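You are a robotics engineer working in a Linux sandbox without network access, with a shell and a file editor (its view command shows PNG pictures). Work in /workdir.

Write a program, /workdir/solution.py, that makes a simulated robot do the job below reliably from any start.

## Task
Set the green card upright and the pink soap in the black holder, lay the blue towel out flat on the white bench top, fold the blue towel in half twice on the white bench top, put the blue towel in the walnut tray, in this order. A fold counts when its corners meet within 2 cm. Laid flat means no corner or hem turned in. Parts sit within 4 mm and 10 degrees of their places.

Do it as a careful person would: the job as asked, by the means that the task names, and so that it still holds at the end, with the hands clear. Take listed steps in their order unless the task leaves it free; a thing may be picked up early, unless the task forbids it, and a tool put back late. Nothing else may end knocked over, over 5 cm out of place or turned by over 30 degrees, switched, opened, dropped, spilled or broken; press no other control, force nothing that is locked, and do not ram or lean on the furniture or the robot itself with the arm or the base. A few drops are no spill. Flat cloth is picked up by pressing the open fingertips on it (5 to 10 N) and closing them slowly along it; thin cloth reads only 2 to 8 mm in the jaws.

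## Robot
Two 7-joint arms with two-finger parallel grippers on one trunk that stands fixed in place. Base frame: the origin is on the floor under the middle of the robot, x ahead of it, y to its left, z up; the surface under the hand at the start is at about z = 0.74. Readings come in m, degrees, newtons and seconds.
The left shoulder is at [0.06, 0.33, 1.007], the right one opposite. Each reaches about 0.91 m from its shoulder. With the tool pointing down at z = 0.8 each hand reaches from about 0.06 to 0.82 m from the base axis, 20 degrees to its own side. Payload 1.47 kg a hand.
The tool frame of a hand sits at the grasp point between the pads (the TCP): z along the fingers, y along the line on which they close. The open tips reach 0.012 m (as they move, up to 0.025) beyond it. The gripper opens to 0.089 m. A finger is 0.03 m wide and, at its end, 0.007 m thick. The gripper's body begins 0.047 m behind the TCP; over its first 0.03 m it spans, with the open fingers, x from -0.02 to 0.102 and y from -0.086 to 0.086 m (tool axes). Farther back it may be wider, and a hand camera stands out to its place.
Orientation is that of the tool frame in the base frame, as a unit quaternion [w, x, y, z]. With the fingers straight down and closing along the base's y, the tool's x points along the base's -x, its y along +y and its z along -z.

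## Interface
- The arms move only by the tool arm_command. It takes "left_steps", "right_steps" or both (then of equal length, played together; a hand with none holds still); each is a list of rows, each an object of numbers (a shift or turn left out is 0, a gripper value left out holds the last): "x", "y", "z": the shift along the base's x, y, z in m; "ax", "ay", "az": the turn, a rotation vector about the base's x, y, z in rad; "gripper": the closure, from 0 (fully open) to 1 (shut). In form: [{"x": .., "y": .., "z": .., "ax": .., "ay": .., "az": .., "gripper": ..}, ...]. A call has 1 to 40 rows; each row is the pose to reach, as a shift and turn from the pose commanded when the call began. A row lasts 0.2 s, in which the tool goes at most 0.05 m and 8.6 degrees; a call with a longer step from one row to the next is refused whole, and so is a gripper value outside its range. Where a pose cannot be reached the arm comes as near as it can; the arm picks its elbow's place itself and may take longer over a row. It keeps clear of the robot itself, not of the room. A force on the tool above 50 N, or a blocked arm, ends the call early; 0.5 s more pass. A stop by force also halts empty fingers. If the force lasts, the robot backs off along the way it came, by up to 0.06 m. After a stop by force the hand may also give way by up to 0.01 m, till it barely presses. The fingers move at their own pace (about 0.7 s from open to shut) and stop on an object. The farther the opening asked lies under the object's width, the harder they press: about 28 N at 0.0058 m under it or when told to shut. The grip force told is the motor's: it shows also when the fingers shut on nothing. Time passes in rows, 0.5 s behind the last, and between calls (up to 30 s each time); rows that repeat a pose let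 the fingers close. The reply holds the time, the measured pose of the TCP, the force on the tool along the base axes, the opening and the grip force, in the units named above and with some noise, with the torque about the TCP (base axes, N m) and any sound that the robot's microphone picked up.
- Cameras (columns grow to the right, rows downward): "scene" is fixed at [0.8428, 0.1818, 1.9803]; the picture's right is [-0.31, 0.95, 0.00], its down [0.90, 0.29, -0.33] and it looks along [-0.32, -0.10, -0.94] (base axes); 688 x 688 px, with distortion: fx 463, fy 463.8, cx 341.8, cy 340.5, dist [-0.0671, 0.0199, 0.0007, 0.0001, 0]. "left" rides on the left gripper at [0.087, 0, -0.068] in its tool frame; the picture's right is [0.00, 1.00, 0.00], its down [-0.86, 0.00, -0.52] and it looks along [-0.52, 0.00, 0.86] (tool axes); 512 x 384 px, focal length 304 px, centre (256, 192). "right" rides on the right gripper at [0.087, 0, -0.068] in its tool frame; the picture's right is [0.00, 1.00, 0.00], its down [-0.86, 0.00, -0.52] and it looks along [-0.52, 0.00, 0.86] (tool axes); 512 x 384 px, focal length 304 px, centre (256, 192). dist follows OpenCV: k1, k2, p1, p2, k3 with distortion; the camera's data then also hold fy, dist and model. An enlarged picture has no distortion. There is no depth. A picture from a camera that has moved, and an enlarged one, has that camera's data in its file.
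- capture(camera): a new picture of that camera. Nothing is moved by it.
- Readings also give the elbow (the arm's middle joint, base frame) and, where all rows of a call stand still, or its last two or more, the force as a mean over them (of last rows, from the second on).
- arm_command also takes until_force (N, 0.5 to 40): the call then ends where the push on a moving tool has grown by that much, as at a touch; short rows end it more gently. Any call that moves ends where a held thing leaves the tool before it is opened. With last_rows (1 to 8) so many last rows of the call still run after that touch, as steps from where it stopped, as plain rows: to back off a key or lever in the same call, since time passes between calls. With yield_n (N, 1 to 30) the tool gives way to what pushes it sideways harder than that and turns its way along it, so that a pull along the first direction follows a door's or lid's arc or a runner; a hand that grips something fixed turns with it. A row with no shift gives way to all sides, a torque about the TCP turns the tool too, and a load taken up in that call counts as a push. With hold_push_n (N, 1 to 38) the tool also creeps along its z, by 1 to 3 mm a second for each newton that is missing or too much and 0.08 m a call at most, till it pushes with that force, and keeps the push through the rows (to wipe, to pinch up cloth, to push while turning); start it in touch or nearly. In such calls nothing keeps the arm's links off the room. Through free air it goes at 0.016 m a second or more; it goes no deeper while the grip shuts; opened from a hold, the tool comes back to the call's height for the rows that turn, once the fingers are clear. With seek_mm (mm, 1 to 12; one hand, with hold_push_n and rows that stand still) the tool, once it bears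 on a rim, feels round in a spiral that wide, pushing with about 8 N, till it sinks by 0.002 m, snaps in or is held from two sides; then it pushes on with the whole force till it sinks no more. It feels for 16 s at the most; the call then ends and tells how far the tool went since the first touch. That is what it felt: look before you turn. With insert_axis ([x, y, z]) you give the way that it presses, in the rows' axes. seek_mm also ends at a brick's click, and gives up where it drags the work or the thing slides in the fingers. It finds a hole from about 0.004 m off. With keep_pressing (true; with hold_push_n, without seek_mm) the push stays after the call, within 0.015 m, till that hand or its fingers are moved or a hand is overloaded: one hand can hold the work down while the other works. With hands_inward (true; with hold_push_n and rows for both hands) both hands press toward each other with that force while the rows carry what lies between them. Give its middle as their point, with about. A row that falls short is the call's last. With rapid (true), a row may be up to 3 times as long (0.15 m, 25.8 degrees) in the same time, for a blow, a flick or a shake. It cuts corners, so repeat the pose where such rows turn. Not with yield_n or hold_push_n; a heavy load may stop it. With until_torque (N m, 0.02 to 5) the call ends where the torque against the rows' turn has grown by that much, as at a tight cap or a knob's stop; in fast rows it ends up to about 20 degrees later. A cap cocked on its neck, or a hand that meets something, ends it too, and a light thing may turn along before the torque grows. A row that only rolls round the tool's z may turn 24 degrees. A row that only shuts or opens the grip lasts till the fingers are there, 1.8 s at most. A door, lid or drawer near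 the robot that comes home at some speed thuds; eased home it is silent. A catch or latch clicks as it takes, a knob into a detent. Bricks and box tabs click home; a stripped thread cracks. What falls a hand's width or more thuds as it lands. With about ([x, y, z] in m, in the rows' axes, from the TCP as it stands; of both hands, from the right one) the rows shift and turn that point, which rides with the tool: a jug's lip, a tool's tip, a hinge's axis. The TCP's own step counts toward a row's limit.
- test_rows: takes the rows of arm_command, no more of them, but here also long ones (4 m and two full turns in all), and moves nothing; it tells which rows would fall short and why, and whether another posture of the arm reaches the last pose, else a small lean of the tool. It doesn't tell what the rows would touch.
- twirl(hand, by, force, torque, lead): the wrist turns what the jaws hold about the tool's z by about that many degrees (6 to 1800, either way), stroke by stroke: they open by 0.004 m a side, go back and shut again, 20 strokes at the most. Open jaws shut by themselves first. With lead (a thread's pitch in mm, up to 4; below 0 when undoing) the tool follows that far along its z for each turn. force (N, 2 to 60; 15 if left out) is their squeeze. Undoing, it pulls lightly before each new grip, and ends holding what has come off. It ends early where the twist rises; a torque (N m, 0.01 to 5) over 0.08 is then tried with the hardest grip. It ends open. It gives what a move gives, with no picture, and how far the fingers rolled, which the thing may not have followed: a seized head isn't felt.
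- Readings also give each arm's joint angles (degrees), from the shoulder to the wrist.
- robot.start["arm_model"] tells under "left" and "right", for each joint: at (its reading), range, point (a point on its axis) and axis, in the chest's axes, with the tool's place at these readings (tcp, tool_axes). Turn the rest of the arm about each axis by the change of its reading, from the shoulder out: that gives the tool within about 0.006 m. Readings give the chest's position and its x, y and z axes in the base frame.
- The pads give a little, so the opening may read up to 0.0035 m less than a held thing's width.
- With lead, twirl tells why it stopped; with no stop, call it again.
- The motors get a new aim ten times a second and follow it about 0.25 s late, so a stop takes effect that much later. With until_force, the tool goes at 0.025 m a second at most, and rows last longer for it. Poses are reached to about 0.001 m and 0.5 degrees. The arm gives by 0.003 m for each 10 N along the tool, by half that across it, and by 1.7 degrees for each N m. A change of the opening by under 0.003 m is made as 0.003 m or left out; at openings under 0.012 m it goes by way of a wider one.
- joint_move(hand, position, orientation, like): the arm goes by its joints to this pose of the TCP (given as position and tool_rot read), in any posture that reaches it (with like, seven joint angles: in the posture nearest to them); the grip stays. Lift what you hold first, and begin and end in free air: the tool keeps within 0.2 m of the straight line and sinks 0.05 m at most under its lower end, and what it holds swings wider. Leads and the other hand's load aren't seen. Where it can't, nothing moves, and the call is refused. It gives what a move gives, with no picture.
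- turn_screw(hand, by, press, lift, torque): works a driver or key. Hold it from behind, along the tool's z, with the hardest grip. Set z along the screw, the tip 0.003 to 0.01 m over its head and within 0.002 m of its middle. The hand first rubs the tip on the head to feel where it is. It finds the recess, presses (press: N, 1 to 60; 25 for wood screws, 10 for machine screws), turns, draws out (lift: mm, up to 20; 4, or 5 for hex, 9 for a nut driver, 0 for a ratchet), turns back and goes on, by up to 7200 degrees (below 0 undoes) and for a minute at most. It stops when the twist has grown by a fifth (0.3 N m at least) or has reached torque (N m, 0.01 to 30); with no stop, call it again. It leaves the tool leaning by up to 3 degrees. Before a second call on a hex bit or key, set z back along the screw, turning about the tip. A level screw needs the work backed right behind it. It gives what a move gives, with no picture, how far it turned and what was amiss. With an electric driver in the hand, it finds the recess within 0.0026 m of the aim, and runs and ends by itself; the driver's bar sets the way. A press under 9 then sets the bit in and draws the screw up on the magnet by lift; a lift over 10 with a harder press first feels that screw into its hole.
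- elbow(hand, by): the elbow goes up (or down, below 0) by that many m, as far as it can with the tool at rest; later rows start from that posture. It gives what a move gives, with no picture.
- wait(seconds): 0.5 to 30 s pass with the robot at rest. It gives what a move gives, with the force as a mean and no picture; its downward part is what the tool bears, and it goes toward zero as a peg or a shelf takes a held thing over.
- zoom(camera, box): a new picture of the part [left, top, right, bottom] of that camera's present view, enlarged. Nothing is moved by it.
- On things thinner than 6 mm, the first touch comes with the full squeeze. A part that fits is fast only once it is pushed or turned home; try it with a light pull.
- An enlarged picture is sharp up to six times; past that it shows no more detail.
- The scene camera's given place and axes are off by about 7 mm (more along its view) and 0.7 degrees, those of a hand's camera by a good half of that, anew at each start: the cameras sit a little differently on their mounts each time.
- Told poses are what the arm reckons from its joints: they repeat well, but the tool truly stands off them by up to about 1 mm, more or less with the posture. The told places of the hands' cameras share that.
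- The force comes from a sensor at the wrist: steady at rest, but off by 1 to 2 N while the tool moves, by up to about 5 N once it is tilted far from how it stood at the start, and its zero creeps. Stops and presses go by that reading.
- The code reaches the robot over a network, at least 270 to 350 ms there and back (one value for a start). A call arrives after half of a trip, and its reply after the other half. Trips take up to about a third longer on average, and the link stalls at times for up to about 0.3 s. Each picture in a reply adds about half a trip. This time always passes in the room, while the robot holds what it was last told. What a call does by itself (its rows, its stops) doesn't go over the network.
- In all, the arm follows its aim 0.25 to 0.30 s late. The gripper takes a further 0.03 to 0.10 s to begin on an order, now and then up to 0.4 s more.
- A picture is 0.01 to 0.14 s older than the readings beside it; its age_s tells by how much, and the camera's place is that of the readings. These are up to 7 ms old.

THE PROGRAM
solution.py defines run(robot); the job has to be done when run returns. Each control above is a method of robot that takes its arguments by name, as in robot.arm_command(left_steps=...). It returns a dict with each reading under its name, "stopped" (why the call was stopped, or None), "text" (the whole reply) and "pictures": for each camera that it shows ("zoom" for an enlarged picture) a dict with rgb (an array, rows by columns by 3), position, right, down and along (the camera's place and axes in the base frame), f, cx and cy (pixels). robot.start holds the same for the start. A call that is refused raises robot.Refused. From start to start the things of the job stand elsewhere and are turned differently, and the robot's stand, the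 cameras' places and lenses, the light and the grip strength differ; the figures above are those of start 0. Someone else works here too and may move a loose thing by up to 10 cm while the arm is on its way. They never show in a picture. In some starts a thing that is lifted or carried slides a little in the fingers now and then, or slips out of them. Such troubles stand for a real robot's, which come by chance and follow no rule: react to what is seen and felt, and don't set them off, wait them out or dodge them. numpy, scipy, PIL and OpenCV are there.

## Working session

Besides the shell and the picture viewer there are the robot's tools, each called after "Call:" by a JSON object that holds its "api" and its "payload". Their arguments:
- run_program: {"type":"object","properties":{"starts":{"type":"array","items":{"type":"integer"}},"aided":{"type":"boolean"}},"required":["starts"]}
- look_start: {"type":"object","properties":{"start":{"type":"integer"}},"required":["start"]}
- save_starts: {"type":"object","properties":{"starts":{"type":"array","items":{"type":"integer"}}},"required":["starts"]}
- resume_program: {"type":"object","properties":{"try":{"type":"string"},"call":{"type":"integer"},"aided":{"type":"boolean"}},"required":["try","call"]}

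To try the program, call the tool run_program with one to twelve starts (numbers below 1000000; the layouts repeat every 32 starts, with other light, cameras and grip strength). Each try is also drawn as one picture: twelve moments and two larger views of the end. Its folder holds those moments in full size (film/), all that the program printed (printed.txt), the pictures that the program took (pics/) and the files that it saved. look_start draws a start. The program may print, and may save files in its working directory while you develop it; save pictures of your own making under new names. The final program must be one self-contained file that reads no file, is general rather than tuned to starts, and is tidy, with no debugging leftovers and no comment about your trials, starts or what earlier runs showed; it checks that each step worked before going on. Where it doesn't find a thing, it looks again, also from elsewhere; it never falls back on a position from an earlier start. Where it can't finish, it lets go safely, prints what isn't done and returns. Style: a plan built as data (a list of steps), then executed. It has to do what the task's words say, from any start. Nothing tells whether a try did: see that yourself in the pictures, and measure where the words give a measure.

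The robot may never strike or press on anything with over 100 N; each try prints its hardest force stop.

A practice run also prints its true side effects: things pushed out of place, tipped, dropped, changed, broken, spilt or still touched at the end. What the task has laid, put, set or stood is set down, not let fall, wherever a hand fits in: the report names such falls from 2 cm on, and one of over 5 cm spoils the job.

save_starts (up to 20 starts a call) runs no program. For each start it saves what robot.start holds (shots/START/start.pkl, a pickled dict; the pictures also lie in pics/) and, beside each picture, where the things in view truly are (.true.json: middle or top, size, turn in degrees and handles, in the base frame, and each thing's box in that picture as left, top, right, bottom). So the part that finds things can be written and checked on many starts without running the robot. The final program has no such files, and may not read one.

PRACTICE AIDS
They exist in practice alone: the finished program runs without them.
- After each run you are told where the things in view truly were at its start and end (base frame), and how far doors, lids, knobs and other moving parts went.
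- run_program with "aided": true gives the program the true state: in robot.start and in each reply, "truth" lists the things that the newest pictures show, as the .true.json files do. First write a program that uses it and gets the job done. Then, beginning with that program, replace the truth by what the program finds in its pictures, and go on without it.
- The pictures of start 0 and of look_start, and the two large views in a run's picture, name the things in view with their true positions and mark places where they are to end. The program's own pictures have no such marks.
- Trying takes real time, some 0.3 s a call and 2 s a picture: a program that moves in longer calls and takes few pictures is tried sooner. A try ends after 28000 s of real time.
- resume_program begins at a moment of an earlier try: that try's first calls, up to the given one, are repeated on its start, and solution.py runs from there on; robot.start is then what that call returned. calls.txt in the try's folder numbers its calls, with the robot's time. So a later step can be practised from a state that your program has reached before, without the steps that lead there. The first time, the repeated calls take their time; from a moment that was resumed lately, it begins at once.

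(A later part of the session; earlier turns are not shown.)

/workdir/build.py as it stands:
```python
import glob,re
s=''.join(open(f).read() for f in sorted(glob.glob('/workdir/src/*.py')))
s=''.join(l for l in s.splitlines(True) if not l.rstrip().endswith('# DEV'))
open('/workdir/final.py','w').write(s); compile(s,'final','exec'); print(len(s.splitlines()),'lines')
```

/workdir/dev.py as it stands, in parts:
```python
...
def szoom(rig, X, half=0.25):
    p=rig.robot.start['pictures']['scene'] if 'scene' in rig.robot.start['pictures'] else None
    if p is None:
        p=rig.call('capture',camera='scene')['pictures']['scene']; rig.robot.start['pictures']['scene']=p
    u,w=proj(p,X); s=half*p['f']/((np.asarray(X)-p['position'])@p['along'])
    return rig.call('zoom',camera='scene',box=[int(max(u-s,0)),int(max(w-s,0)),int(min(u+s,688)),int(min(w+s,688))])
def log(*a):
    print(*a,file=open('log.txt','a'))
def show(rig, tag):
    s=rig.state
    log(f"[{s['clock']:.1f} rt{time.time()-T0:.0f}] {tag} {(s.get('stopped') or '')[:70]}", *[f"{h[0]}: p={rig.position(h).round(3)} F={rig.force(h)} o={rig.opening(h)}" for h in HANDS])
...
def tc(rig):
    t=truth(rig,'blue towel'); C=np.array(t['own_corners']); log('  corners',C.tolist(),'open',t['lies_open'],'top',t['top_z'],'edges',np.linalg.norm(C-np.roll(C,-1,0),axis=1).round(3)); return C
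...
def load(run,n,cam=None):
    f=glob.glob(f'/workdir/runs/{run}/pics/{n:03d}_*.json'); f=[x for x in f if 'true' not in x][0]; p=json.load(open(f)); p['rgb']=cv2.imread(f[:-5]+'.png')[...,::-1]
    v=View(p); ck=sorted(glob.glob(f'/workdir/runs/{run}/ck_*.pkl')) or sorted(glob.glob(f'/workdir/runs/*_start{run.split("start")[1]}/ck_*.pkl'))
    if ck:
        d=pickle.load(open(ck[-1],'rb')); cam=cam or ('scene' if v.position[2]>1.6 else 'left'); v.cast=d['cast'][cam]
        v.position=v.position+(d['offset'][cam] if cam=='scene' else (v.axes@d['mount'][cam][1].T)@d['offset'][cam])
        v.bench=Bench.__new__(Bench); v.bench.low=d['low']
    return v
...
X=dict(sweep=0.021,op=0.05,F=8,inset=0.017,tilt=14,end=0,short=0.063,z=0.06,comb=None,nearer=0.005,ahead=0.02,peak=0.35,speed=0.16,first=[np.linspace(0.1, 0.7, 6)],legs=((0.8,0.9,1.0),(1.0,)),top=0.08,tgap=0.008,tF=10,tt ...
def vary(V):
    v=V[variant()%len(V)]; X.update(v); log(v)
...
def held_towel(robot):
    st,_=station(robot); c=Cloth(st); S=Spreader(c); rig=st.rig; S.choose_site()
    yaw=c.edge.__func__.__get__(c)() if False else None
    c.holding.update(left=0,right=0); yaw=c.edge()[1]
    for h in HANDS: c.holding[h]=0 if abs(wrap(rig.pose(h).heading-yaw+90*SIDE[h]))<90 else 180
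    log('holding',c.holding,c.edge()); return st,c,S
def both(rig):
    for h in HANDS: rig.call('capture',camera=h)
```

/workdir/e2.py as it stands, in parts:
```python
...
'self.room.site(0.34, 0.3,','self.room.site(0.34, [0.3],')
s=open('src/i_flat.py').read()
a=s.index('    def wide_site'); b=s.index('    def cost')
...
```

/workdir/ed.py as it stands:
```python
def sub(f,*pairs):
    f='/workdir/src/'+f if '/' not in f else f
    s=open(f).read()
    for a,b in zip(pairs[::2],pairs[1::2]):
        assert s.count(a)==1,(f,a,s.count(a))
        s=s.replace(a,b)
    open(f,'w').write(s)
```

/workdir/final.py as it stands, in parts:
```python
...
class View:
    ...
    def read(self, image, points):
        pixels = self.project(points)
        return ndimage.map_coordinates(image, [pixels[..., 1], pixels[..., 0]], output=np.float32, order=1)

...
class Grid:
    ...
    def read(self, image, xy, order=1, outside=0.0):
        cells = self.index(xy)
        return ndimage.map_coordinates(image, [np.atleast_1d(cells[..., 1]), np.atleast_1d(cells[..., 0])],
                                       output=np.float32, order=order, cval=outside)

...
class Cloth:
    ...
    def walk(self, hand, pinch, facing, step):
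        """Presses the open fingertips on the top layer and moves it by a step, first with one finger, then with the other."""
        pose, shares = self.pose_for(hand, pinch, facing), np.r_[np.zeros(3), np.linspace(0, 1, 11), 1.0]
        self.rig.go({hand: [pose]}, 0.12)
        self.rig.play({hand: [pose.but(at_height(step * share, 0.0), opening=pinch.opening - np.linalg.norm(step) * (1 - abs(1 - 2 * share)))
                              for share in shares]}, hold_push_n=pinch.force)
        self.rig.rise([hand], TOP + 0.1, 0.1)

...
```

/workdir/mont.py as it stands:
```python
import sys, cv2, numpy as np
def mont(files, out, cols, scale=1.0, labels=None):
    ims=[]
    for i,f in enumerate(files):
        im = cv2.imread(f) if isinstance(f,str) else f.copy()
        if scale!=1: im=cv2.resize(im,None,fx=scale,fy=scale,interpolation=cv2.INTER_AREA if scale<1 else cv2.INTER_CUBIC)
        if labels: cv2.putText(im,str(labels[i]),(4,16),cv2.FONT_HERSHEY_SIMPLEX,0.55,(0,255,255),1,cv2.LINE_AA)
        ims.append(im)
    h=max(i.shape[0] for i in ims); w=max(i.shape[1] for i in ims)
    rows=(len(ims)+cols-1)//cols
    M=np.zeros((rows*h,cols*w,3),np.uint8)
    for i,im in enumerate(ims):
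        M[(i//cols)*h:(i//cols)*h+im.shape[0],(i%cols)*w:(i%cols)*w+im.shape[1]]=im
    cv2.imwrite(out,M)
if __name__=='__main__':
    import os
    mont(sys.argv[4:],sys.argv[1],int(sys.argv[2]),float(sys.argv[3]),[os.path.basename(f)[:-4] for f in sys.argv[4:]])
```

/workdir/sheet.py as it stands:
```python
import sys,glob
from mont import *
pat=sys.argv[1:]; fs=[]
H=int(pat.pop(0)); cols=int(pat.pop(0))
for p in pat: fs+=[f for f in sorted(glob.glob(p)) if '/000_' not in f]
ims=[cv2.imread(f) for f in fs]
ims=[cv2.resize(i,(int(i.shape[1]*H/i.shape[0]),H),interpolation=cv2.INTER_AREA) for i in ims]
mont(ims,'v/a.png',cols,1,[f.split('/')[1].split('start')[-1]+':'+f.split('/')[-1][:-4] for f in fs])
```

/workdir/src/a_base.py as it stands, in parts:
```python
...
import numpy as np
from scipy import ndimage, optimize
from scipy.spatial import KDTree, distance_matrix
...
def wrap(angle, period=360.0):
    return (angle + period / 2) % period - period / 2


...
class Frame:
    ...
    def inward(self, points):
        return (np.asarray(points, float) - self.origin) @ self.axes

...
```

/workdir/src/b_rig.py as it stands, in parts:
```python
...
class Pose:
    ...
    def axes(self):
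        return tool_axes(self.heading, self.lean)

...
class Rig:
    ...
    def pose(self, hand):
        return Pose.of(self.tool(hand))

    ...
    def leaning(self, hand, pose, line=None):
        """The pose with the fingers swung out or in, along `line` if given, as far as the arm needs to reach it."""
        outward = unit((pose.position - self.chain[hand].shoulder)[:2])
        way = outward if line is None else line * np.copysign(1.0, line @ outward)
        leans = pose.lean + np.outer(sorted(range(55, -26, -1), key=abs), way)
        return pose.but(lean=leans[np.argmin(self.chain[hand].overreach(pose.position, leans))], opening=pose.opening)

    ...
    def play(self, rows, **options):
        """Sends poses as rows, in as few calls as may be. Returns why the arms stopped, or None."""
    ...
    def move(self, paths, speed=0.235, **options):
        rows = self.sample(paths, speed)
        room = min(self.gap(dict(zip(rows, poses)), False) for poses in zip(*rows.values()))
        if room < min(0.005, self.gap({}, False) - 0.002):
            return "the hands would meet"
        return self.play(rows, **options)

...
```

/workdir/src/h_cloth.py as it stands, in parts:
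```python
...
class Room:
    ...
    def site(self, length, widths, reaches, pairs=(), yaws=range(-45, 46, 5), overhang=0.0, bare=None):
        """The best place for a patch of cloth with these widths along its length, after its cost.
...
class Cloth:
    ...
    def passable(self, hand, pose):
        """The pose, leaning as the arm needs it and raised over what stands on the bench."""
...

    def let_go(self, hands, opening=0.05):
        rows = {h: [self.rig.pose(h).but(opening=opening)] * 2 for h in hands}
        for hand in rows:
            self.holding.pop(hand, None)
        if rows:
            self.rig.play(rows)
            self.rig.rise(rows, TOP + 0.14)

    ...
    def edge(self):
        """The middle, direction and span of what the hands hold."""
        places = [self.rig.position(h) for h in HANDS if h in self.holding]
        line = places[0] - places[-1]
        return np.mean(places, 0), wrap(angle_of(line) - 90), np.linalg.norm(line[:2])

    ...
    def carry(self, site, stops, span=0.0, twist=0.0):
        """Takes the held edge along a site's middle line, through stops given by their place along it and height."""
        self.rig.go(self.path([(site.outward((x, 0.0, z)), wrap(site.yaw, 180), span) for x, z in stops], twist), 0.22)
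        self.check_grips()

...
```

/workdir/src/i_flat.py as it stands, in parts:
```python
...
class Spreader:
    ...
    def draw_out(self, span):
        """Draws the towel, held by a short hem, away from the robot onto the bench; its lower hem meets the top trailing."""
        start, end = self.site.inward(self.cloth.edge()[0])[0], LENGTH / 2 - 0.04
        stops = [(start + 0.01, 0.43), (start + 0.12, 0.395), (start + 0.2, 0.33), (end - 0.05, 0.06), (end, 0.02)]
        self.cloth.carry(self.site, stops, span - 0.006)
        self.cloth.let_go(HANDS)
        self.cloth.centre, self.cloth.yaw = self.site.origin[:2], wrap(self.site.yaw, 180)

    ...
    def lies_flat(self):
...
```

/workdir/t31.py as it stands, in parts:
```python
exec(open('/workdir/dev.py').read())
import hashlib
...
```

```bash
cd /workdir; cat runs/119_start6/log.txt; ls runs/119_start6/pics | grep png; python3 sheet.py 300 4 'runs/119_start6/pics/*.png'
```

```text
resumed /workdir/runs/113_start6/ck_103.pkl
  flat site 0.11 [0.58 0.18] -10
holding {'left': 180, 'right': 180} (array([0.295 , 0.2283, 1.1999]), -9.831660105887664, np.float64(0.2619533743459688))
  corners [[0.73, 0.003, 0.758], [0.782, 0.292, 0.763], [0.39, 0.368, 0.743], [0.342, 0.075, 0.743]] open 0.93 top 0.78 edges [0.294 0.4   0.297 0.395]
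[277.9 rt358] down  l: p=[0.781 0.273 0.761] F=[ 0.5 -0.6 -0.2] o=0.0064 r: p=[0.734 0.021 0.76 ] F=[-0.2 -0.1 -0.2] o=0.0067
  corners [[0.719, 0.003, 0.751], [0.764, 0.296, 0.752], [0.39, 0.368, 0.743], [0.342, 0.075, 0.743]] open 0.94 top 0.76 edges [0.296 0.381 0.297 0.384]
[293 rt371] look 119 area 0.93 open 0.94 | 0.0 #2 d7 | 0.0 #3 d7 | 3.0 #1 d36 | 5.3 #0 d31
  flat? [  2. -31.   2. -26. -17. -27.] 0.985 1.02
  TRUE open 0.94 top 0.76
False
144_left.png
145_right.png
148_left.png
149_right.png
150_zoom.png
152_left.png
153_right.png
154_zoom.png
157_left.png
158_right.png
161_zoom.png
```

View /workdir/v/a.png

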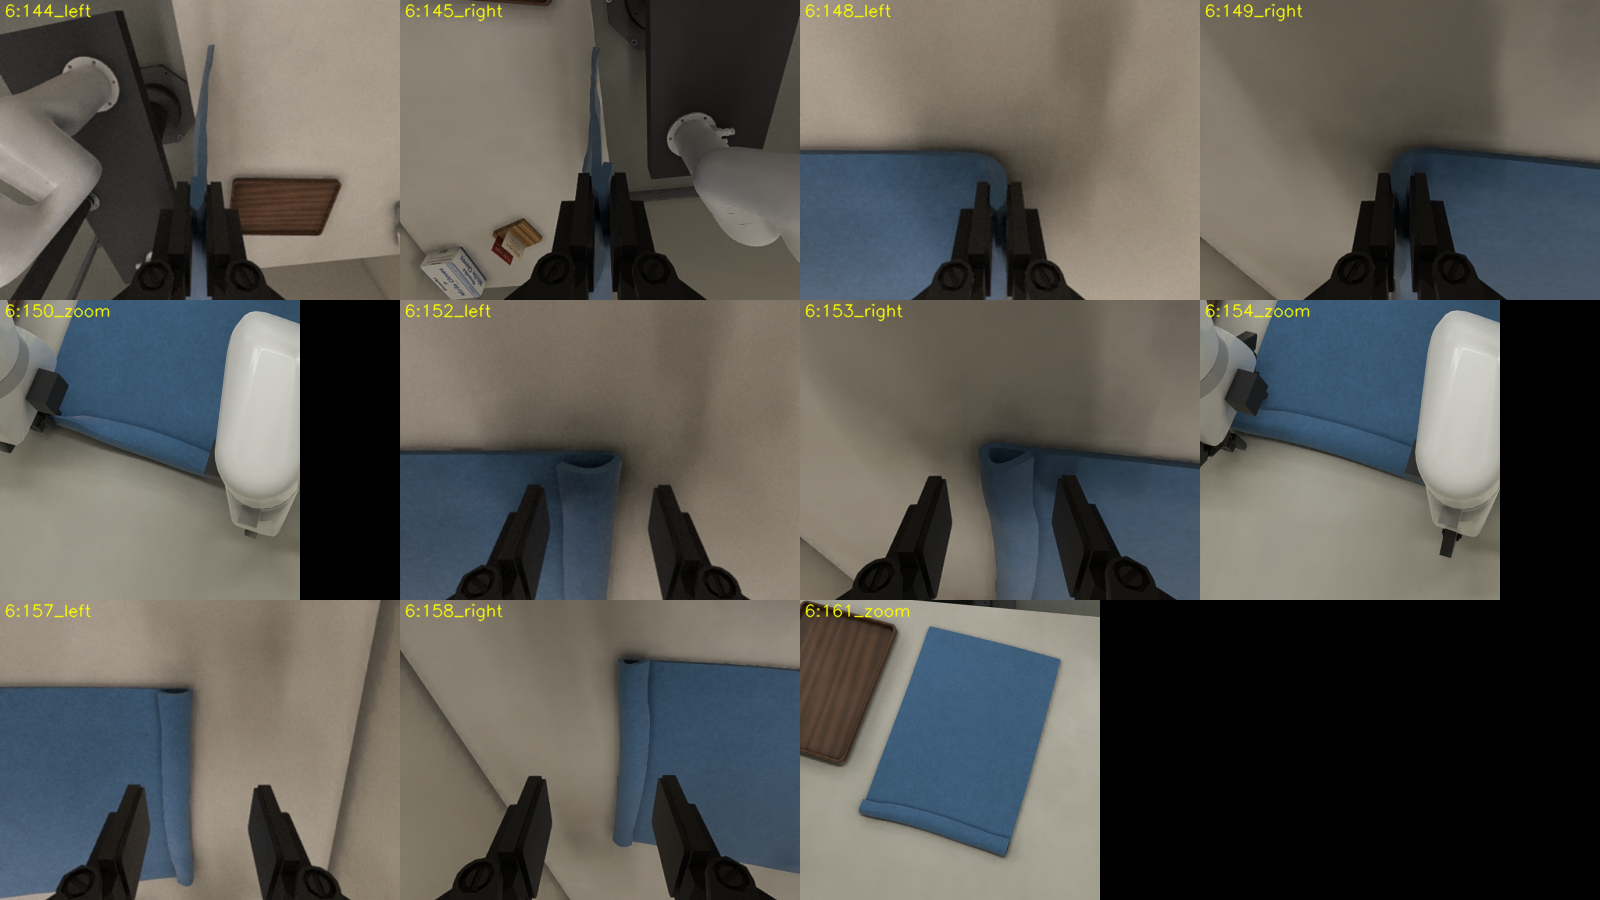

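```bash
cd /workdir; echo 0 > variant; cat > solution.py <<'E'
exec(open('/workdir/dev.py').read())
CK='113_start6/ck_103'
def run(robot):
    st,c,S=held_towel(robot); rig=st.rig; span=c.edge()[2]
    vary([dict(op=0.02,fw=0.045,z=0.014,back=0.0),dict(op=0.03,fw=0.05,z=0.02,back=0.0)])
    start, end = S.site.inward(c.edge()[0])[0], LENGTH / 2 - 0.04-X['back']
    c.carry(S.site,[(start + 0.01, 0.43), (start + 0.12, 0.395), (start + 0.2, 0.33), (end - 0.05, 0.06), (end, X['z'])],span-0.006)
    show(rig,'down'); log([rig.pose(h).lean for h in HANDS])
    way=S.site.axes[:,0]
    rig.play({h:[rig.pose(h).but(way*X['op']/2*s,opening=X['op']) for s in (0.3,0.7,1)] for h in HANDS}); both(rig)
    rig.move({h:[c.passable(h,rig.pose(h).but(way*(X['fw']-X['op']/2)))] for h in HANDS},0.06); both(rig); szoom(rig,c.edge()[0],0.16); tc(rig); log([rig.pose(h).lean for h in HANDS])
    c.let_go(HANDS); both(rig)
    c.centre, c.yaw = S.site.origin[:2], wrap(S.site.yaw, 180)
    log(S.lies_flat())
E
```

```text
(no output)
```

Call:
{"api": "resume_program", "payload": {"try": "113_start6", "call": 114, "aided": true}}

```text
start 6: the program ran to its end; ended at 293 s after 14 calls; force stops 0; side effects: none; picture: runs/120_start6/film.png
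truly, at the start (base frame, m): black holder middle [0.438, 0.737, 0.755], turned -2.0 degrees; green card middle [0.573, 0.628, 0.783], turned -68.0 degrees; pink soap middle [0.443, 0.549, 0.749], turned 114.0 degrees; blue towel middle [0.423, 0.304, 0.759], its own corners [[0.36, 0.277, 0.743], [0.473, 0.202, 0.743], [0.539, 0.447, 0.743], [0.292, 0.318, 0.764]], 32% lying open; white bench top top [0.629, 0.25, 0.74], turned -90.0 degrees; tray top [0.485, -0.129, 0.745], turned -101.0 degrees; walnut tray middle [0.485, -0.129, 0.752], turned -101.0 degrees; cream card middle [0.612, 0.643, 0.783], turned -68.0 degrees; oak card rack middle [0.612, 0.643, 0.751], turned -68.0 degrees; red card middle [0.65, 0.659, 0.783], turned -68.0 degrees
truly, at the end (base frame, m): black holder middle [0.438, 0.737, 0.755], turned -2.0 degrees; green card middle [0.44, 0.769, 0.791], turned 177.0 degrees; pink soap middle [0.438, 0.72, 0.765], turned -2.0 degrees; blue towel middle [0.612, 0.175, 0.743], its own corners [[0.8, -0.014, 0.748], [0.86, 0.279, 0.743], [0.419, 0.363, 0.743], [0.368, 0.069, 0.743]], 100% lying open; white bench top top [0.629, 0.25, 0.74], turned -90.0 degrees; tray top [0.485, -0.129, 0.745], turned -101.0 degrees; cream card middle [0.611, 0.643, 0.783], turned -68.0 degrees; oak card rack middle [0.611, 0.643, 0.751], turned -68.0 degrees; red card middle [0.65, 0.659, 0.783], turned -68.0 degrees
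```

```bash
cd /workdir; cat runs/120_start6/log.txt; python3 sheet.py 300 4 'runs/120_start6/pics/*.png'
```

```text
resumed /workdir/runs/113_start6/ck_103.pkl
  flat site 0.11 [0.58 0.18] -10
holding {'left': 180, 'right': 180} (array([0.295 , 0.2283, 1.1999]), -9.831660105887664, np.float64(0.2619533743459688))
variant 0
{'op': 0.02, 'fw': 0.045, 'z': 0.014, 'back': 0.0}
[276.6 rt23] down  l: p=[0.78  0.273 0.755] F=[ 0.4 -0.4  0.3] o=0.0064 r: p=[0.735 0.021 0.754] F=[-0.2 -0.2  0.2] o=0.0067
[array([ 4.8569, -0.2651]), array([12.2859,  6.2868])]
  corners [[0.769, -0.004, 0.748], [0.82, 0.284, 0.755], [0.419, 0.363, 0.743], [0.368, 0.069, 0.743]] open 0.97 top 0.767 edges [0.293 0.409 0.298 0.408]
[array([15.0086, -1.0453]), array([20.4523, 10.2727])]
[292 rt47] look 117 area 1.02 open 1.0 | 0.0 #0 d6 | 0.0 #1 d5 | 0.0 #2 d8 | 0.1 #3 d8
  flat? [-0. -4.  1.  4.  1. -1.] 1.0 1.017
  TRUE open 1.0 top 0.75
True
```

View /workdir/v/a.png

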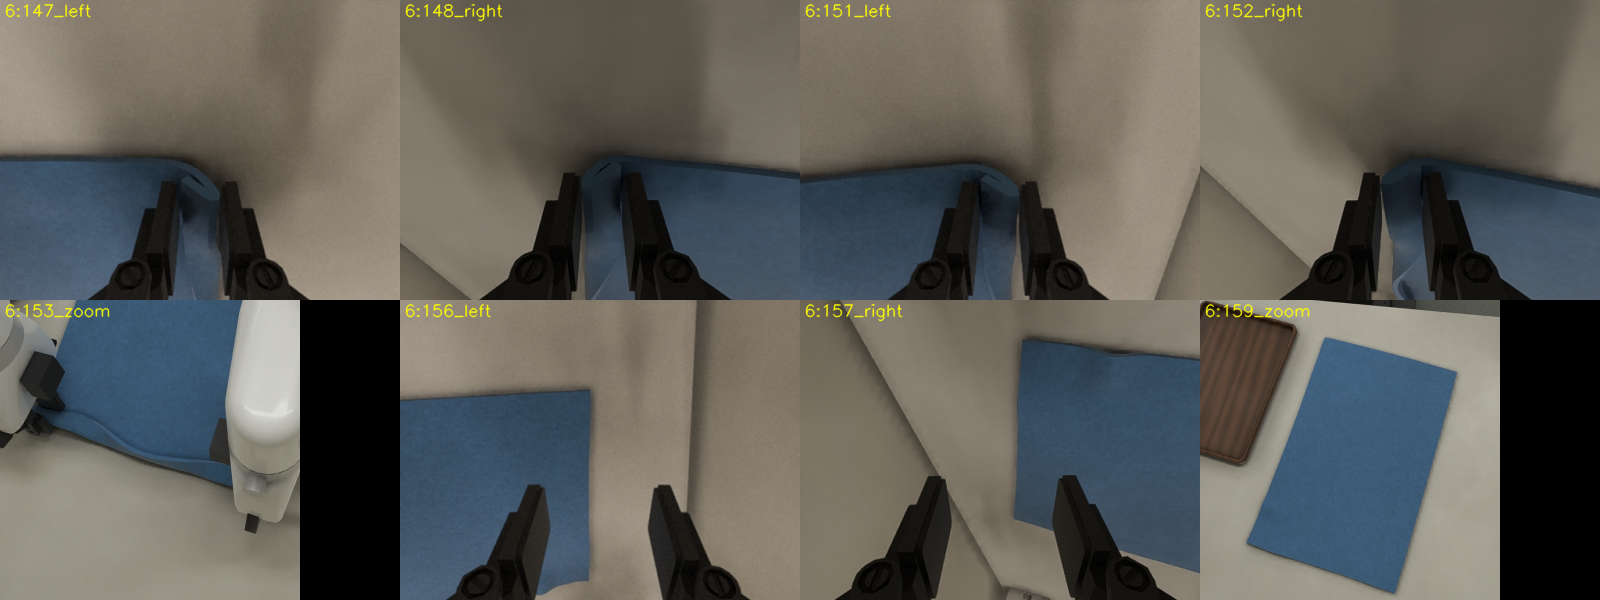

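```bash
cd /workdir; python3 - <<'E'
from ed import sub
sub('src/h_cloth.py','''    def let_go(self, hands, opening=0.05):
        rows = {h: [self.rig.pose(h).but(opening=opening)] * 2 for h in hands}
''','''    def let_go(self, hands, opening=0.05, sweep=np.zeros(3)):
        """Opens the hands and lifts them. With a sweep the rear fingers tip the held edge over that way."""
        rows = {h: [self.rig.leaning(h, self.rig.pose(h).but(sweep * share, opening=opening))
                    for share in ((0.25, 0.5, 0.75, 1.0) if sweep.any() else (0.0, 0.0))] for h in hands}
''')
sub('src/i_flat.py','''LENGTH / 2 - 0.04
        stops = [(start + 0.01, 0.43), (start + 0.12, 0.395), (start + 0.2, 0.33), (end - 0.05, 0.06), (end, 0.02)]
        self.cloth.carry(self.site, stops, span - 0.006)
        self.cloth.let_go(HANDS)
''','''LENGTH / 2 - 0.045
        stops = [(start + 0.01, 0.43), (start + 0.12, 0.395), (start + 0.2, 0.33), (end - 0.05, 0.06), (end, 0.014)]
        self.cloth.carry(self.site, stops, span - 0.006)
        self.cloth.let_go(HANDS, sweep=0.035 * self.site.axes[:, 0])
''')
E
cat > solution.py <<'E'
exec(open('/workdir/dev.py').read())
s=os.getcwd().split('start')[-1]
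CK={'6':'113_start6/ck_103','12':'113_start12/ck_149'}[s]
def run(robot):
    st,c,S=held_towel(robot); rig=st.rig; span=c.edge()[2]
    S.draw_out(span); both(rig)
    log(S.lies_flat())
E
grep -n -E '^1[56][0-9] ' runs/113_start12/calls.txt | tr '\n' ';'; W=150 ./lg.sh 113 9 7| grep -E '==|CK|flat\?|TRUE|stretched'
```

```text
150:150 319.6 s zoom;151:151 324.6 s arm_command;152:152 324.9 s zoom;153:153 325.4 s zoom;154:154 328.1 s arm_command;155:155 333.6 s arm_command;156:156 335.4 s arm_command;157:157 337.5 s elbow;158:158 338.8 s elbow;159:159 339.1 s capture;160:160 342.5 s arm_command;161:161 344.3 s arm_command;162:162 350.2 s arm_command;163:163 352.7 s arm_command;164:164 354.5 s arm_command;165:165 358.7 s arm_command;166:166 362.6 s joint_move;167:167 362.9 s zoom;168:168 363.6 s zoom;169:169 364.3 s zoom;== 9
[0 rt0] CK 0 STEP 0 get ready
[21 rt19] CK 13 STEP 1 set the green card upright in the 
[97 rt87] CK 64 STEP 1 set the green card upright in the 
[146 rt136] CK 102 STEP 1 set the green card upright in the 
[171 rt157] CK 116 STEP 2 set the pink soap in the black hol
[211 rt192] CK 137 STEP 3 lay the blue towel out flat
[271.8 rt304] stretched 0.499 stopped in row 15 (right hand): the force on the tool changed by as mu l: p=[0.349 0.576 1.2 ] o=0.0041 r: p=[0.262 0.08
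[304.1 rt377] stretched 0.224 stopped in row 5 (left hand): the force on the tool changed by as much l: p=[0.324 0.441 1.2 ] o=0.0057 r: p=[0.286 0.22
 flat? [-124. -14. -41. 4. -31. -65.] 0.985 1.096
 TRUE open 0.75 top 0.772
[318 rt403] CK 179 STEP 3 lay the blue towel out flat
[383.4 rt547] stretched 0.426 stopped in row 10 (right hand): the force on the tool changed by as mu l: p=[0.343 0.541 1.2 ] o=0.0043 r: p=[0.268 0.12
[441.4 rt670] stretched 0.499 l: p=[0.348 0.577 1.199] o=0.0043 r: p=[0.262 0.086 1.201] o=0.0049
[476.3 rt753] stretched 0.261 stopped in row 6 (left hand): the force on the tool changed by as much l: p=[0.328 0.459 1.2 ] o=0.0057 r: p=[0.283 0.20
 flat? [ 2. -31. 6. -26. -19. -23.] 0.985 1.021
 TRUE open 0.93 top 0.76
[492 rt777] CK 239 STEP 3 lay the blue towel out flat
[514.8 rt815] stretched 0.260 stopped in row 5 (left hand): the force on the tool changed by as much l: p=[0.328 0.458 1.2 ] o=0.0049 r: p=[0.282 0.20
 flat? [ -2. -27. 6. -25. -20. -20.] 0.985 1.025
 TRUE open 0.94 top 0.761
[530 rt840] CK 257 STEP 3 lay the blue towel out flat
```

Call:
{"api": "resume_program", "payload": {"try": "113_start6", "call": 114, "aided": true}}

```text
start 6: the program ran to its end; ended at 288 s after 7 calls; force stops 0; side effects: none; picture: runs/121_start6/film.png
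truly, at the start (base frame, m): black holder middle [0.438, 0.737, 0.755], turned -2.0 degrees; green card middle [0.573, 0.628, 0.783], turned -68.0 degrees; pink soap middle [0.443, 0.549, 0.749], turned 114.0 degrees; blue towel middle [0.423, 0.304, 0.759], its own corners [[0.36, 0.277, 0.743], [0.473, 0.202, 0.743], [0.539, 0.447, 0.743], [0.292, 0.318, 0.764]], 32% lying open; white bench top top [0.629, 0.25, 0.74], turned -90.0 degrees; tray top [0.485, -0.129, 0.745], turned -101.0 degrees; walnut tray middle [0.485, -0.129, 0.752], turned -101.0 degrees; cream card middle [0.612, 0.643, 0.783], turned -68.0 degrees; oak card rack middle [0.612, 0.643, 0.751], turned -68.0 degrees; red card middle [0.65, 0.659, 0.783], turned -68.0 degrees
truly, at the end (base frame, m): black holder middle [0.438, 0.737, 0.755], turned -2.0 degrees; green card middle [0.44, 0.769, 0.791], turned 177.0 degrees; pink soap middle [0.438, 0.72, 0.765], turned -2.0 degrees; blue towel middle [0.583, 0.182, 0.743], its own corners [[0.774, -0.006, 0.747], [0.827, 0.283, 0.743], [0.389, 0.368, 0.743], [0.341, 0.075, 0.743]], 100% lying open; white bench top top [0.629, 0.25, 0.74], turned -90.0 degrees; tray top [0.485, -0.129, 0.745], turned -101.0 degrees; cream card middle [0.611, 0.643, 0.783], turned -68.0 degrees; oak card rack middle [0.611, 0.643, 0.751], turned -68.0 degrees; red card middle [0.65, 0.659, 0.783], turned -68.0 degrees
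```

```bash
cd /workdir; cat runs/121_start6/log.txt
```

```text
resumed /workdir/runs/113_start6/ck_103.pkl
  flat site 0.11 [0.58 0.18] -10
holding {'left': 180, 'right': 180} (array([0.295 , 0.2283, 1.1999]), -9.831660105887664, np.float64(0.2619533743459688))
[287 rt36] look 110 area 1.01 open 1.0 | 0.0 #3 d7 | 0.0 #2 d8 | 0.1 #1 d5 | 0.1 #0 d7
  flat? [-0.  0. -2.  3.  4. -3.] 0.992 1.029
  TRUE open 1.0 top 0.748
True
```

```bash
cd /workdir; cat > chk.py <<'E'
import ast,builtins,sys
s=open('final.py').read(); t=ast.parse(s)
names={n.id for n in ast.walk(t) if isinstance(n,ast.Name) and isinstance(n.ctx,ast.Load)}
defs=set(dir(builtins))
for n in ast.walk(t):
    if isinstance(n,ast.Name) and isinstance(n.ctx,ast.Store): defs.add(n.id)
    elif isinstance(n,(ast.FunctionDef,ast.ClassDef)): defs.add(n.name)
    elif isinstance(n,ast.arg): defs.add(n.arg)
    elif isinstance(n,ast.alias): defs.add((n.asname or n.name).split('.')[0])
    elif isinstance(n,ast.ExceptHandler) and n.name: defs.add(n.name)
print('undefined',names-defs)
attrs={n.attr for n in ast.walk(t) if isinstance(n,ast.Attribute) and isinstance(n.ctx,ast.Load)}
print('unused',[ (n.asname or n.name) if isinstance(n,ast.alias) else n.name for n in ast.walk(t) if isinstance(n,(ast.FunctionDef,ast.ClassDef,ast.alias)) and ((n.asname or n.name) if isinstance(n,ast.alias) else n.name) not in names|attrs and not n.name.startswith('__')])
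print('unused stores',{n.id for n in ast.walk(t) if isinstance(n,ast.Name) and isinstance(n.ctx,ast.Store)}-names-attrs, {n.attr for n in ast.walk(t) if isinstance(n,ast.Attribute) and isinstance(n.ctx,ast.Store)}-attrs)
print('longest',max(map(len,s.splitlines())))
E
python3 build.py; python3 chk.py; cp final.py solution.py
```

```text
2139 lines
undefined set()
unused ['optimize']
unused stores {'_'} set()
longest 143
```

```bash
cd /workdir; grep -n optimize src/*.py; sed -i 's/^from scipy import ndimage, optimize/from scipy import ndimage/' src/a_base.py; python3 build.py; python3 chk.py; cp final.py solution.py
```

```text
src/a_base.py:9:from scipy import ndimage, optimize
2139 lines
undefined set()
unused []
unused stores {'_'} set()
longest 143
```

Call:
{"api": "run_program", "payload": {"starts": [100,101]}}

```text
start 100: the program ran to its end; ended at 2748 s after 1108 calls; force stops 0; side effects: none; picture: runs/122_start100/film.png
truly, at the start (base frame, m): black holder middle [0.35, 0.365, 0.755], turned -153.0 degrees; green card middle [0.486, 0.259, 0.783], turned -98.0 degrees; pink soap middle [0.306, 0.221, 0.749], turned 26.0 degrees; blue towel middle [0.392, -0.006, 0.76], its own corners [[0.325, -0.021, 0.744], [0.435, -0.109, 0.743], [0.494, 0.117, 0.743], [0.263, 0.015, 0.752]], 31% lying open; white bench top top [0.579, -0.05, 0.74], turned -90.0 degrees; tray top [0.445, -0.401, 0.745], turned -100.0 degrees; cream card middle [0.527, 0.253, 0.783], turned -98.0 degrees; red card middle [0.569, 0.247, 0.783], turned -98.0 degrees; oak card rack middle [0.527, 0.253, 0.751], turned -98.0 degrees; walnut tray middle [0.445, -0.401, 0.752], turned -100.0 degrees
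truly, at the end (base frame, m): black holder middle [0.35, 0.365, 0.755], turned -153.0 degrees; green card middle [0.363, 0.336, 0.791], turned 27.0 degrees; pink soap middle [0.342, 0.382, 0.765], turned -154.0 degrees; blue towel middle [0.505, -0.027, 0.752], its own corners [[0.614, 0.059, 0.743], [0.502, -0.152, 0.743], [0.618, 0.055, 0.754], [0.615, 0.063, 0.749]], 31% lying open; white bench top top [0.579, -0.05, 0.74], turned -90.0 degrees; tray top [0.438, -0.441, 0.745], turned -100.0 degrees; walnut tray middle [0.438, -0.441, 0.752], turned -100.0 degrees; cream card middle [0.527, 0.253, 0.783], turned -98.0 degrees; oak card rack middle [0.527, 0.253, 0.751], turned -98.0 degrees
not done: lay the blue towel out flat
not done: fold the blue towel in half
not done: fold the blue towel in half again
not done: put the blue towel in the walnut tray

start 101: the program ran to its end; ended at 980 s after 387 calls; force stops 0; side effects: none; picture: runs/122_start101/film.png
truly, at the start (base frame, m): black holder middle [0.378, 0.298, 0.755], turned 55.0 degrees; green card middle [0.508, 0.414, 0.783], turned -103.0 degrees; pink soap middle [0.405, 0.423, 0.749], turned -99.0 degrees; blue towel middle [0.479, 0.009, 0.759], its own corners [[0.418, -0.01, 0.743], [0.527, -0.092, 0.743], [0.576, 0.16, 0.744], [0.36, 0.003, 0.758]], 32% lying open; white bench top top [0.629, 0.0, 0.74], turned -90.0 degrees; tray top [0.528, -0.333, 0.745], turned -70.0 degrees; cream card middle [0.548, 0.405, 0.783], turned -103.0 degrees; red card middle [0.589, 0.395, 0.783], turned -103.0 degrees; oak card rack middle [0.548, 0.405, 0.751], turned -103.0 degrees; walnut tray middle [0.528, -0.333, 0.752], turned -70.0 degrees
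truly, at the end (base frame, m): black holder middle [0.378, 0.298, 0.755], turned 55.0 degrees; green card middle [0.35, 0.315, 0.791], turned -124.0 degrees; pink soap middle [0.393, 0.289, 0.765], turned -124.0 degrees; blue towel middle [0.527, -0.339, 0.758], its own corners [[0.608, -0.243, 0.748], [0.615, -0.252, 0.768], [0.61, -0.241, 0.757], [0.604, -0.241, 0.753]], 26% lying open; white bench top top [0.629, 0.0, 0.74], turned -90.0 degrees; tray top [0.528, -0.333, 0.745], turned -70.0 degrees; cream card middle [0.548, 0.405, 0.783], turned -103.0 degrees; oak card rack middle [0.548, 0.405, 0.751], turned -103.0 degrees; red card middle [0.589, 0.395, 0.783], turned -103.0 degrees; walnut tray middle [0.528, -0.333, 0.752], turned -70.0 degrees
trouble: no short hem of the towel could be taken
trouble: the hands would meet
```

```bash
cd /workdir; ls runs/122_start100/pics/*.png | wc -l; cat runs/122_start100/printed.txt | head; ls runs/122_start100/pics/*.png | sed 's/.*\///; s/.png//' | tr '\n' ' ' | cut -c1-1500
```

```text
359
not done: lay the blue towel out flat
not done: fold the blue towel in half
not done: fold the blue towel in half again
not done: put the blue towel in the walnut tray
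000_left 000_right 000_scene 004_scene 005_zoom 006_zoom 008_left 013_right 015_zoom 016_zoom 019_zoom 021_zoom 024_zoom 026_zoom 031_zoom 036_zoom 037_zoom 044_zoom 045_zoom 053_zoom 054_zoom 063_zoom 064_zoom 067_zoom 068_zoom 072_zoom 077_zoom 082_zoom 083_zoom 092_zoom 093_zoom 095_zoom 096_zoom 099_scene 1003_zoom 1008_zoom 100_zoom 1010_zoom 1011_zoom 1012_zoom 1013_zoom 1014_zoom 1015_zoom 1017_zoom 1024_zoom 1027_zoom 1031_zoom 1034_zoom 1046_zoom 1047_zoom 1048_zoom 1049_zoom 104_zoom 1051_zoom 1057_zoom 1059_zoom 1072_zoom 1074_zoom 1086_zoom 1089_zoom 1091_zoom 1102_zoom 1104_zoom 1116_zoom 1117_zoom 1118_zoom 1119_zoom 1121_zoom 1122_zoom 112_zoom 1134_zoom 1135_zoom 1136_zoom 1137_zoom 1139_zoom 1140_zoom 1145_zoom 1146_zoom 114_zoom 1151_zoom 1152_zoom 1153_zoom 1154_zoom 1155_zoom 1156_zoom 1157_zoom 1158_zoom 1161_zoom 1162_zoom 1166_zoom 1167_zoom 1171_zoom 1176_zoom 1178_zoom 1179_zoom 1180_zoom 1181_zoom 1182_zoom 128_zoom 134_zoom 136_zoom 143_zoom 146_zoom 159_zoom 162_zoom 176_zoom 177_zoom 178_zoom 179_zoom 182_zoom 189_zoom 191_zoom 204_zoom 210_zoom 212_zoom 213_zoom 224_zoom 226_zoom 238_zoom 239_zoom 240_zoom 241_zoom 243_zoom 244_zoom 256_zoom 257_zoom 258_zoom 259_zoom 262_zoom 263_zoom 268_zoom 269_zoom 275_zoom 276_zoom 277_zoom 278_zoom 279_zoom 280_zoom 281_zoom 284_zoom 285_zoom 289_zoom 291_zoom 295_zoom 299_zoom 304_zoom 310_zoom 315_zoom 320_zoom 325_zoom 328_zoom 329_zoom 330_zoom 331_zoom 332_zoom 333_zoom 335_zoom 342_zoom 345_zoom 356_
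```

View /workdir/runs/122_start100/film.png

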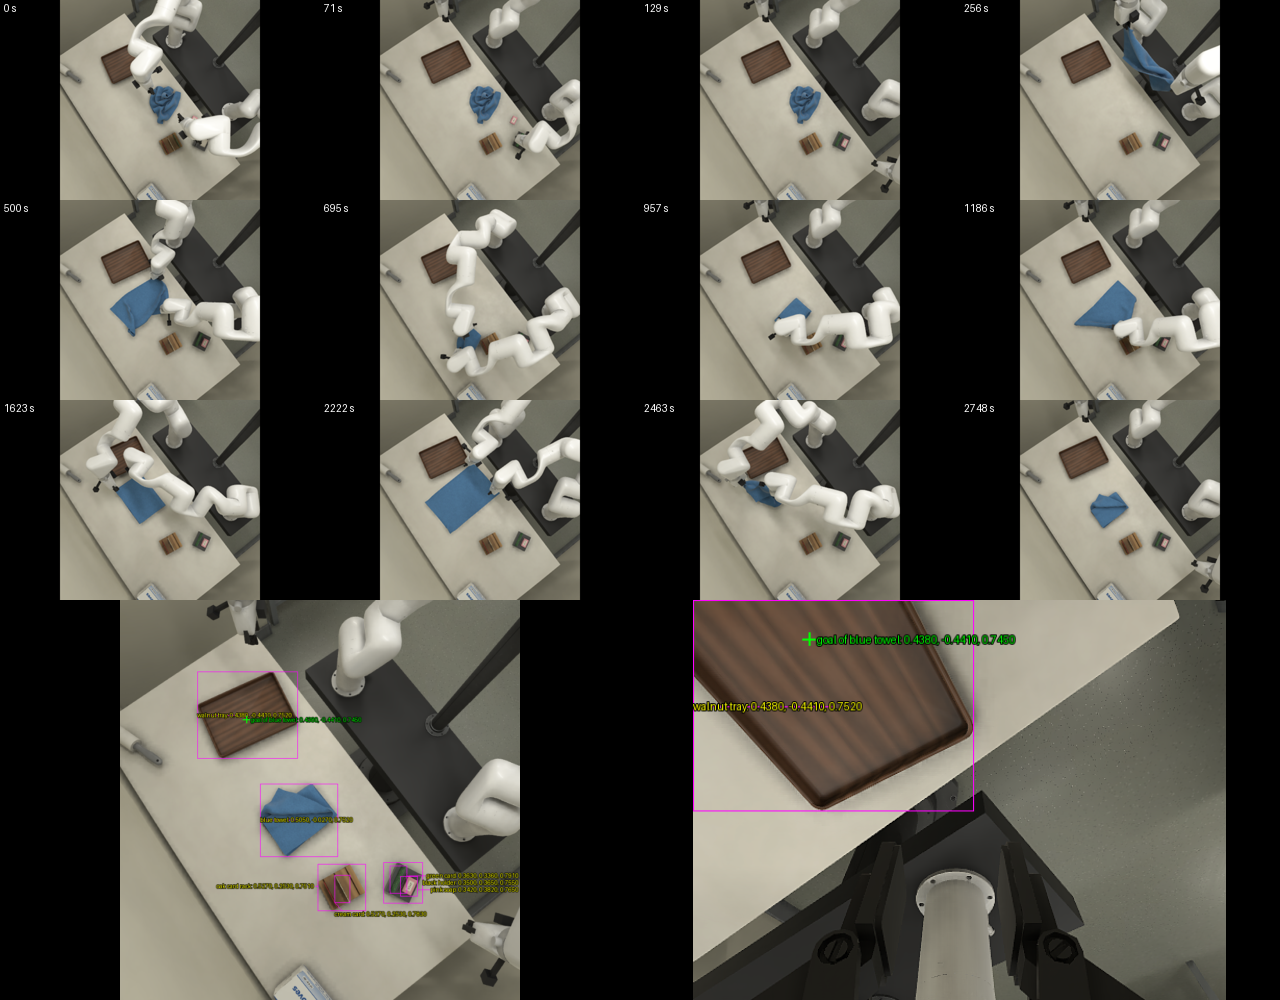

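```bash
cd /workdir; python3 - <<'E'
import glob,json,cv2,numpy as np
from mont import *
fs=sorted(glob.glob('runs/122_start100/pics/*_zoom.png'),key=lambda f:int(f.split('/')[-1].split('_')[0]))
out=[];names=[];last=-9
for f in fs:
    n=int(f.split('/')[-1].split('_')[0]); j=json.load(open(f[:-4]+'.json'))
    if n<170 or j['position'][2]<1.6: continue
    im=cv2.imread(f)
    if 1200<j['f']<1900 and n-last>4:
        out.append(cv2.resize(im,(150,150),interpolation=cv2.INTER_AREA)); names.append(str(n)); last=n
print(len(out)); mont(out,'v/a.png',11,1,names)
E
```

```text
1
```

View /workdir/v/a.png

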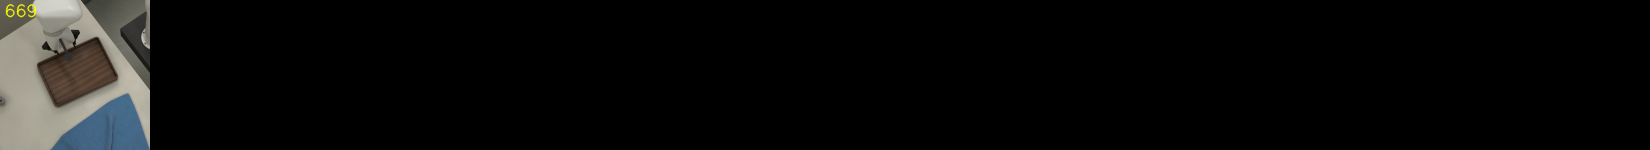

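```bash
cd /workdir; python3 - <<'E'
import glob,json,cv2,numpy as np
from mont import *
fs=sorted(glob.glob('runs/122_start100/pics/*_zoom.png'),key=lambda f:int(f.split('/')[-1].split('_')[0]))
out=[];names=[];last=-9
for f in fs:
    n=int(f.split('/')[-1].split('_')[0]); j=json.load(open(f[:-4]+'.json'))
    if n<170 or j['position'][2]<1.6: continue
    im=cv2.imread(f)
    if 900<j['f']<1200 and n-last>7:
        out.append(cv2.resize(im,(145,145),interpolation=cv2.INTER_AREA)); names.append(str(n)); last=n
print(len(out)); mont(out,'v/a.png',12,1,names)
E
```

```text
58
```

View /workdir/v/a.png

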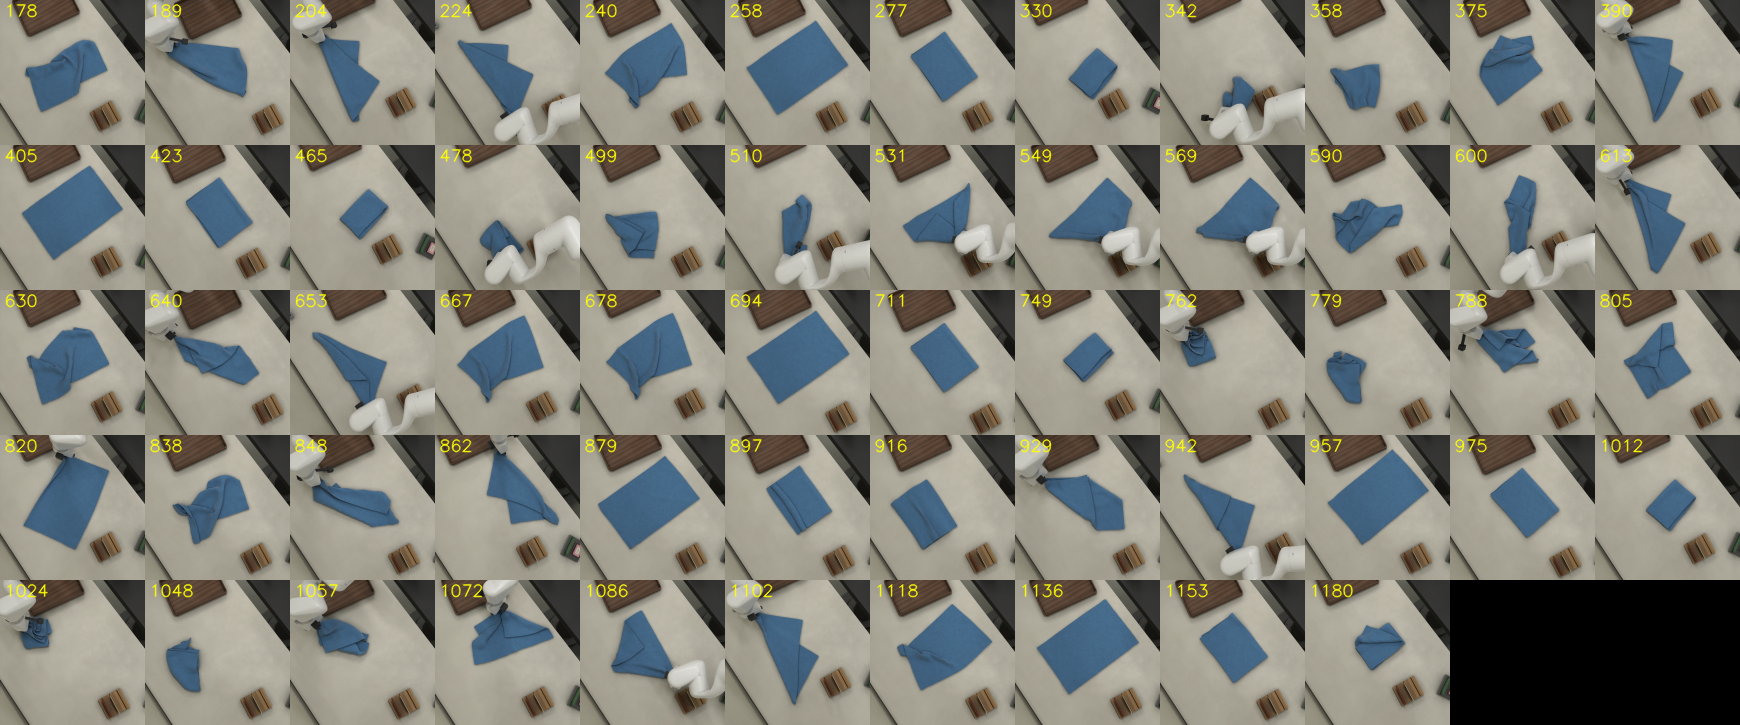

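```bash
cd /workdir; ls runs/122_start100/pics/*.png | sed 's/.*\///; s/_zoom.png//' | sort -n | awk '($1>276&&$1<336)||($1>422&&$1<470)||($1>710&&$1<756)||($1>974&&$1<1018)||($1>1152)' | tr '\n' ' '; python3 - <<'E'
import glob,json,cv2,numpy as np
from mont import *
fs=sorted(glob.glob('runs/122_start100/pics/*_zoom.png'),key=lambda f:int(f.split('/')[-1].split('_')[0]))
out=[];names=[]
for f in fs:
    n=int(f.split('/')[-1].split('_')[0]); j=json.load(open(f[:-4]+'.json'))
    if not(283<n<327 or 428<n<464 or 718<n<748 or 982<n<1011 or 1160<n<1178) or j['position'][2]>1.6: continue
    im=cv2.imread(f); out.append(cv2.resize(im,(220,int(220*im.shape[0]/im.shape[1])),interpolation=cv2.INTER_AREA)); names.append(str(n))
print(len(out)); mont(out,'v/a.png',8,1,names)
E
```

```text
277 278 279 280 281 284 285 289 291 295 299 304 310 315 320 325 328 329 330 331 332 333 335 423 424 425 426 427 430 431 436 437 441 445 450 455 461 463 464 465 466 467 468 469 711 712 713 714 715 716 720 721 725 726 730 735 740 745 747 748 749 750 751 752 753 755 975 976 977 978 979 980 983 984 988 989 993 998 1003 1008 1010 1011 1012 1013 1014 1015 1017 1153 1154 1155 1156 1157 1158 1161 1162 1166 1167 1171 1176 1178 1179 1180 1181 1182 42
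```

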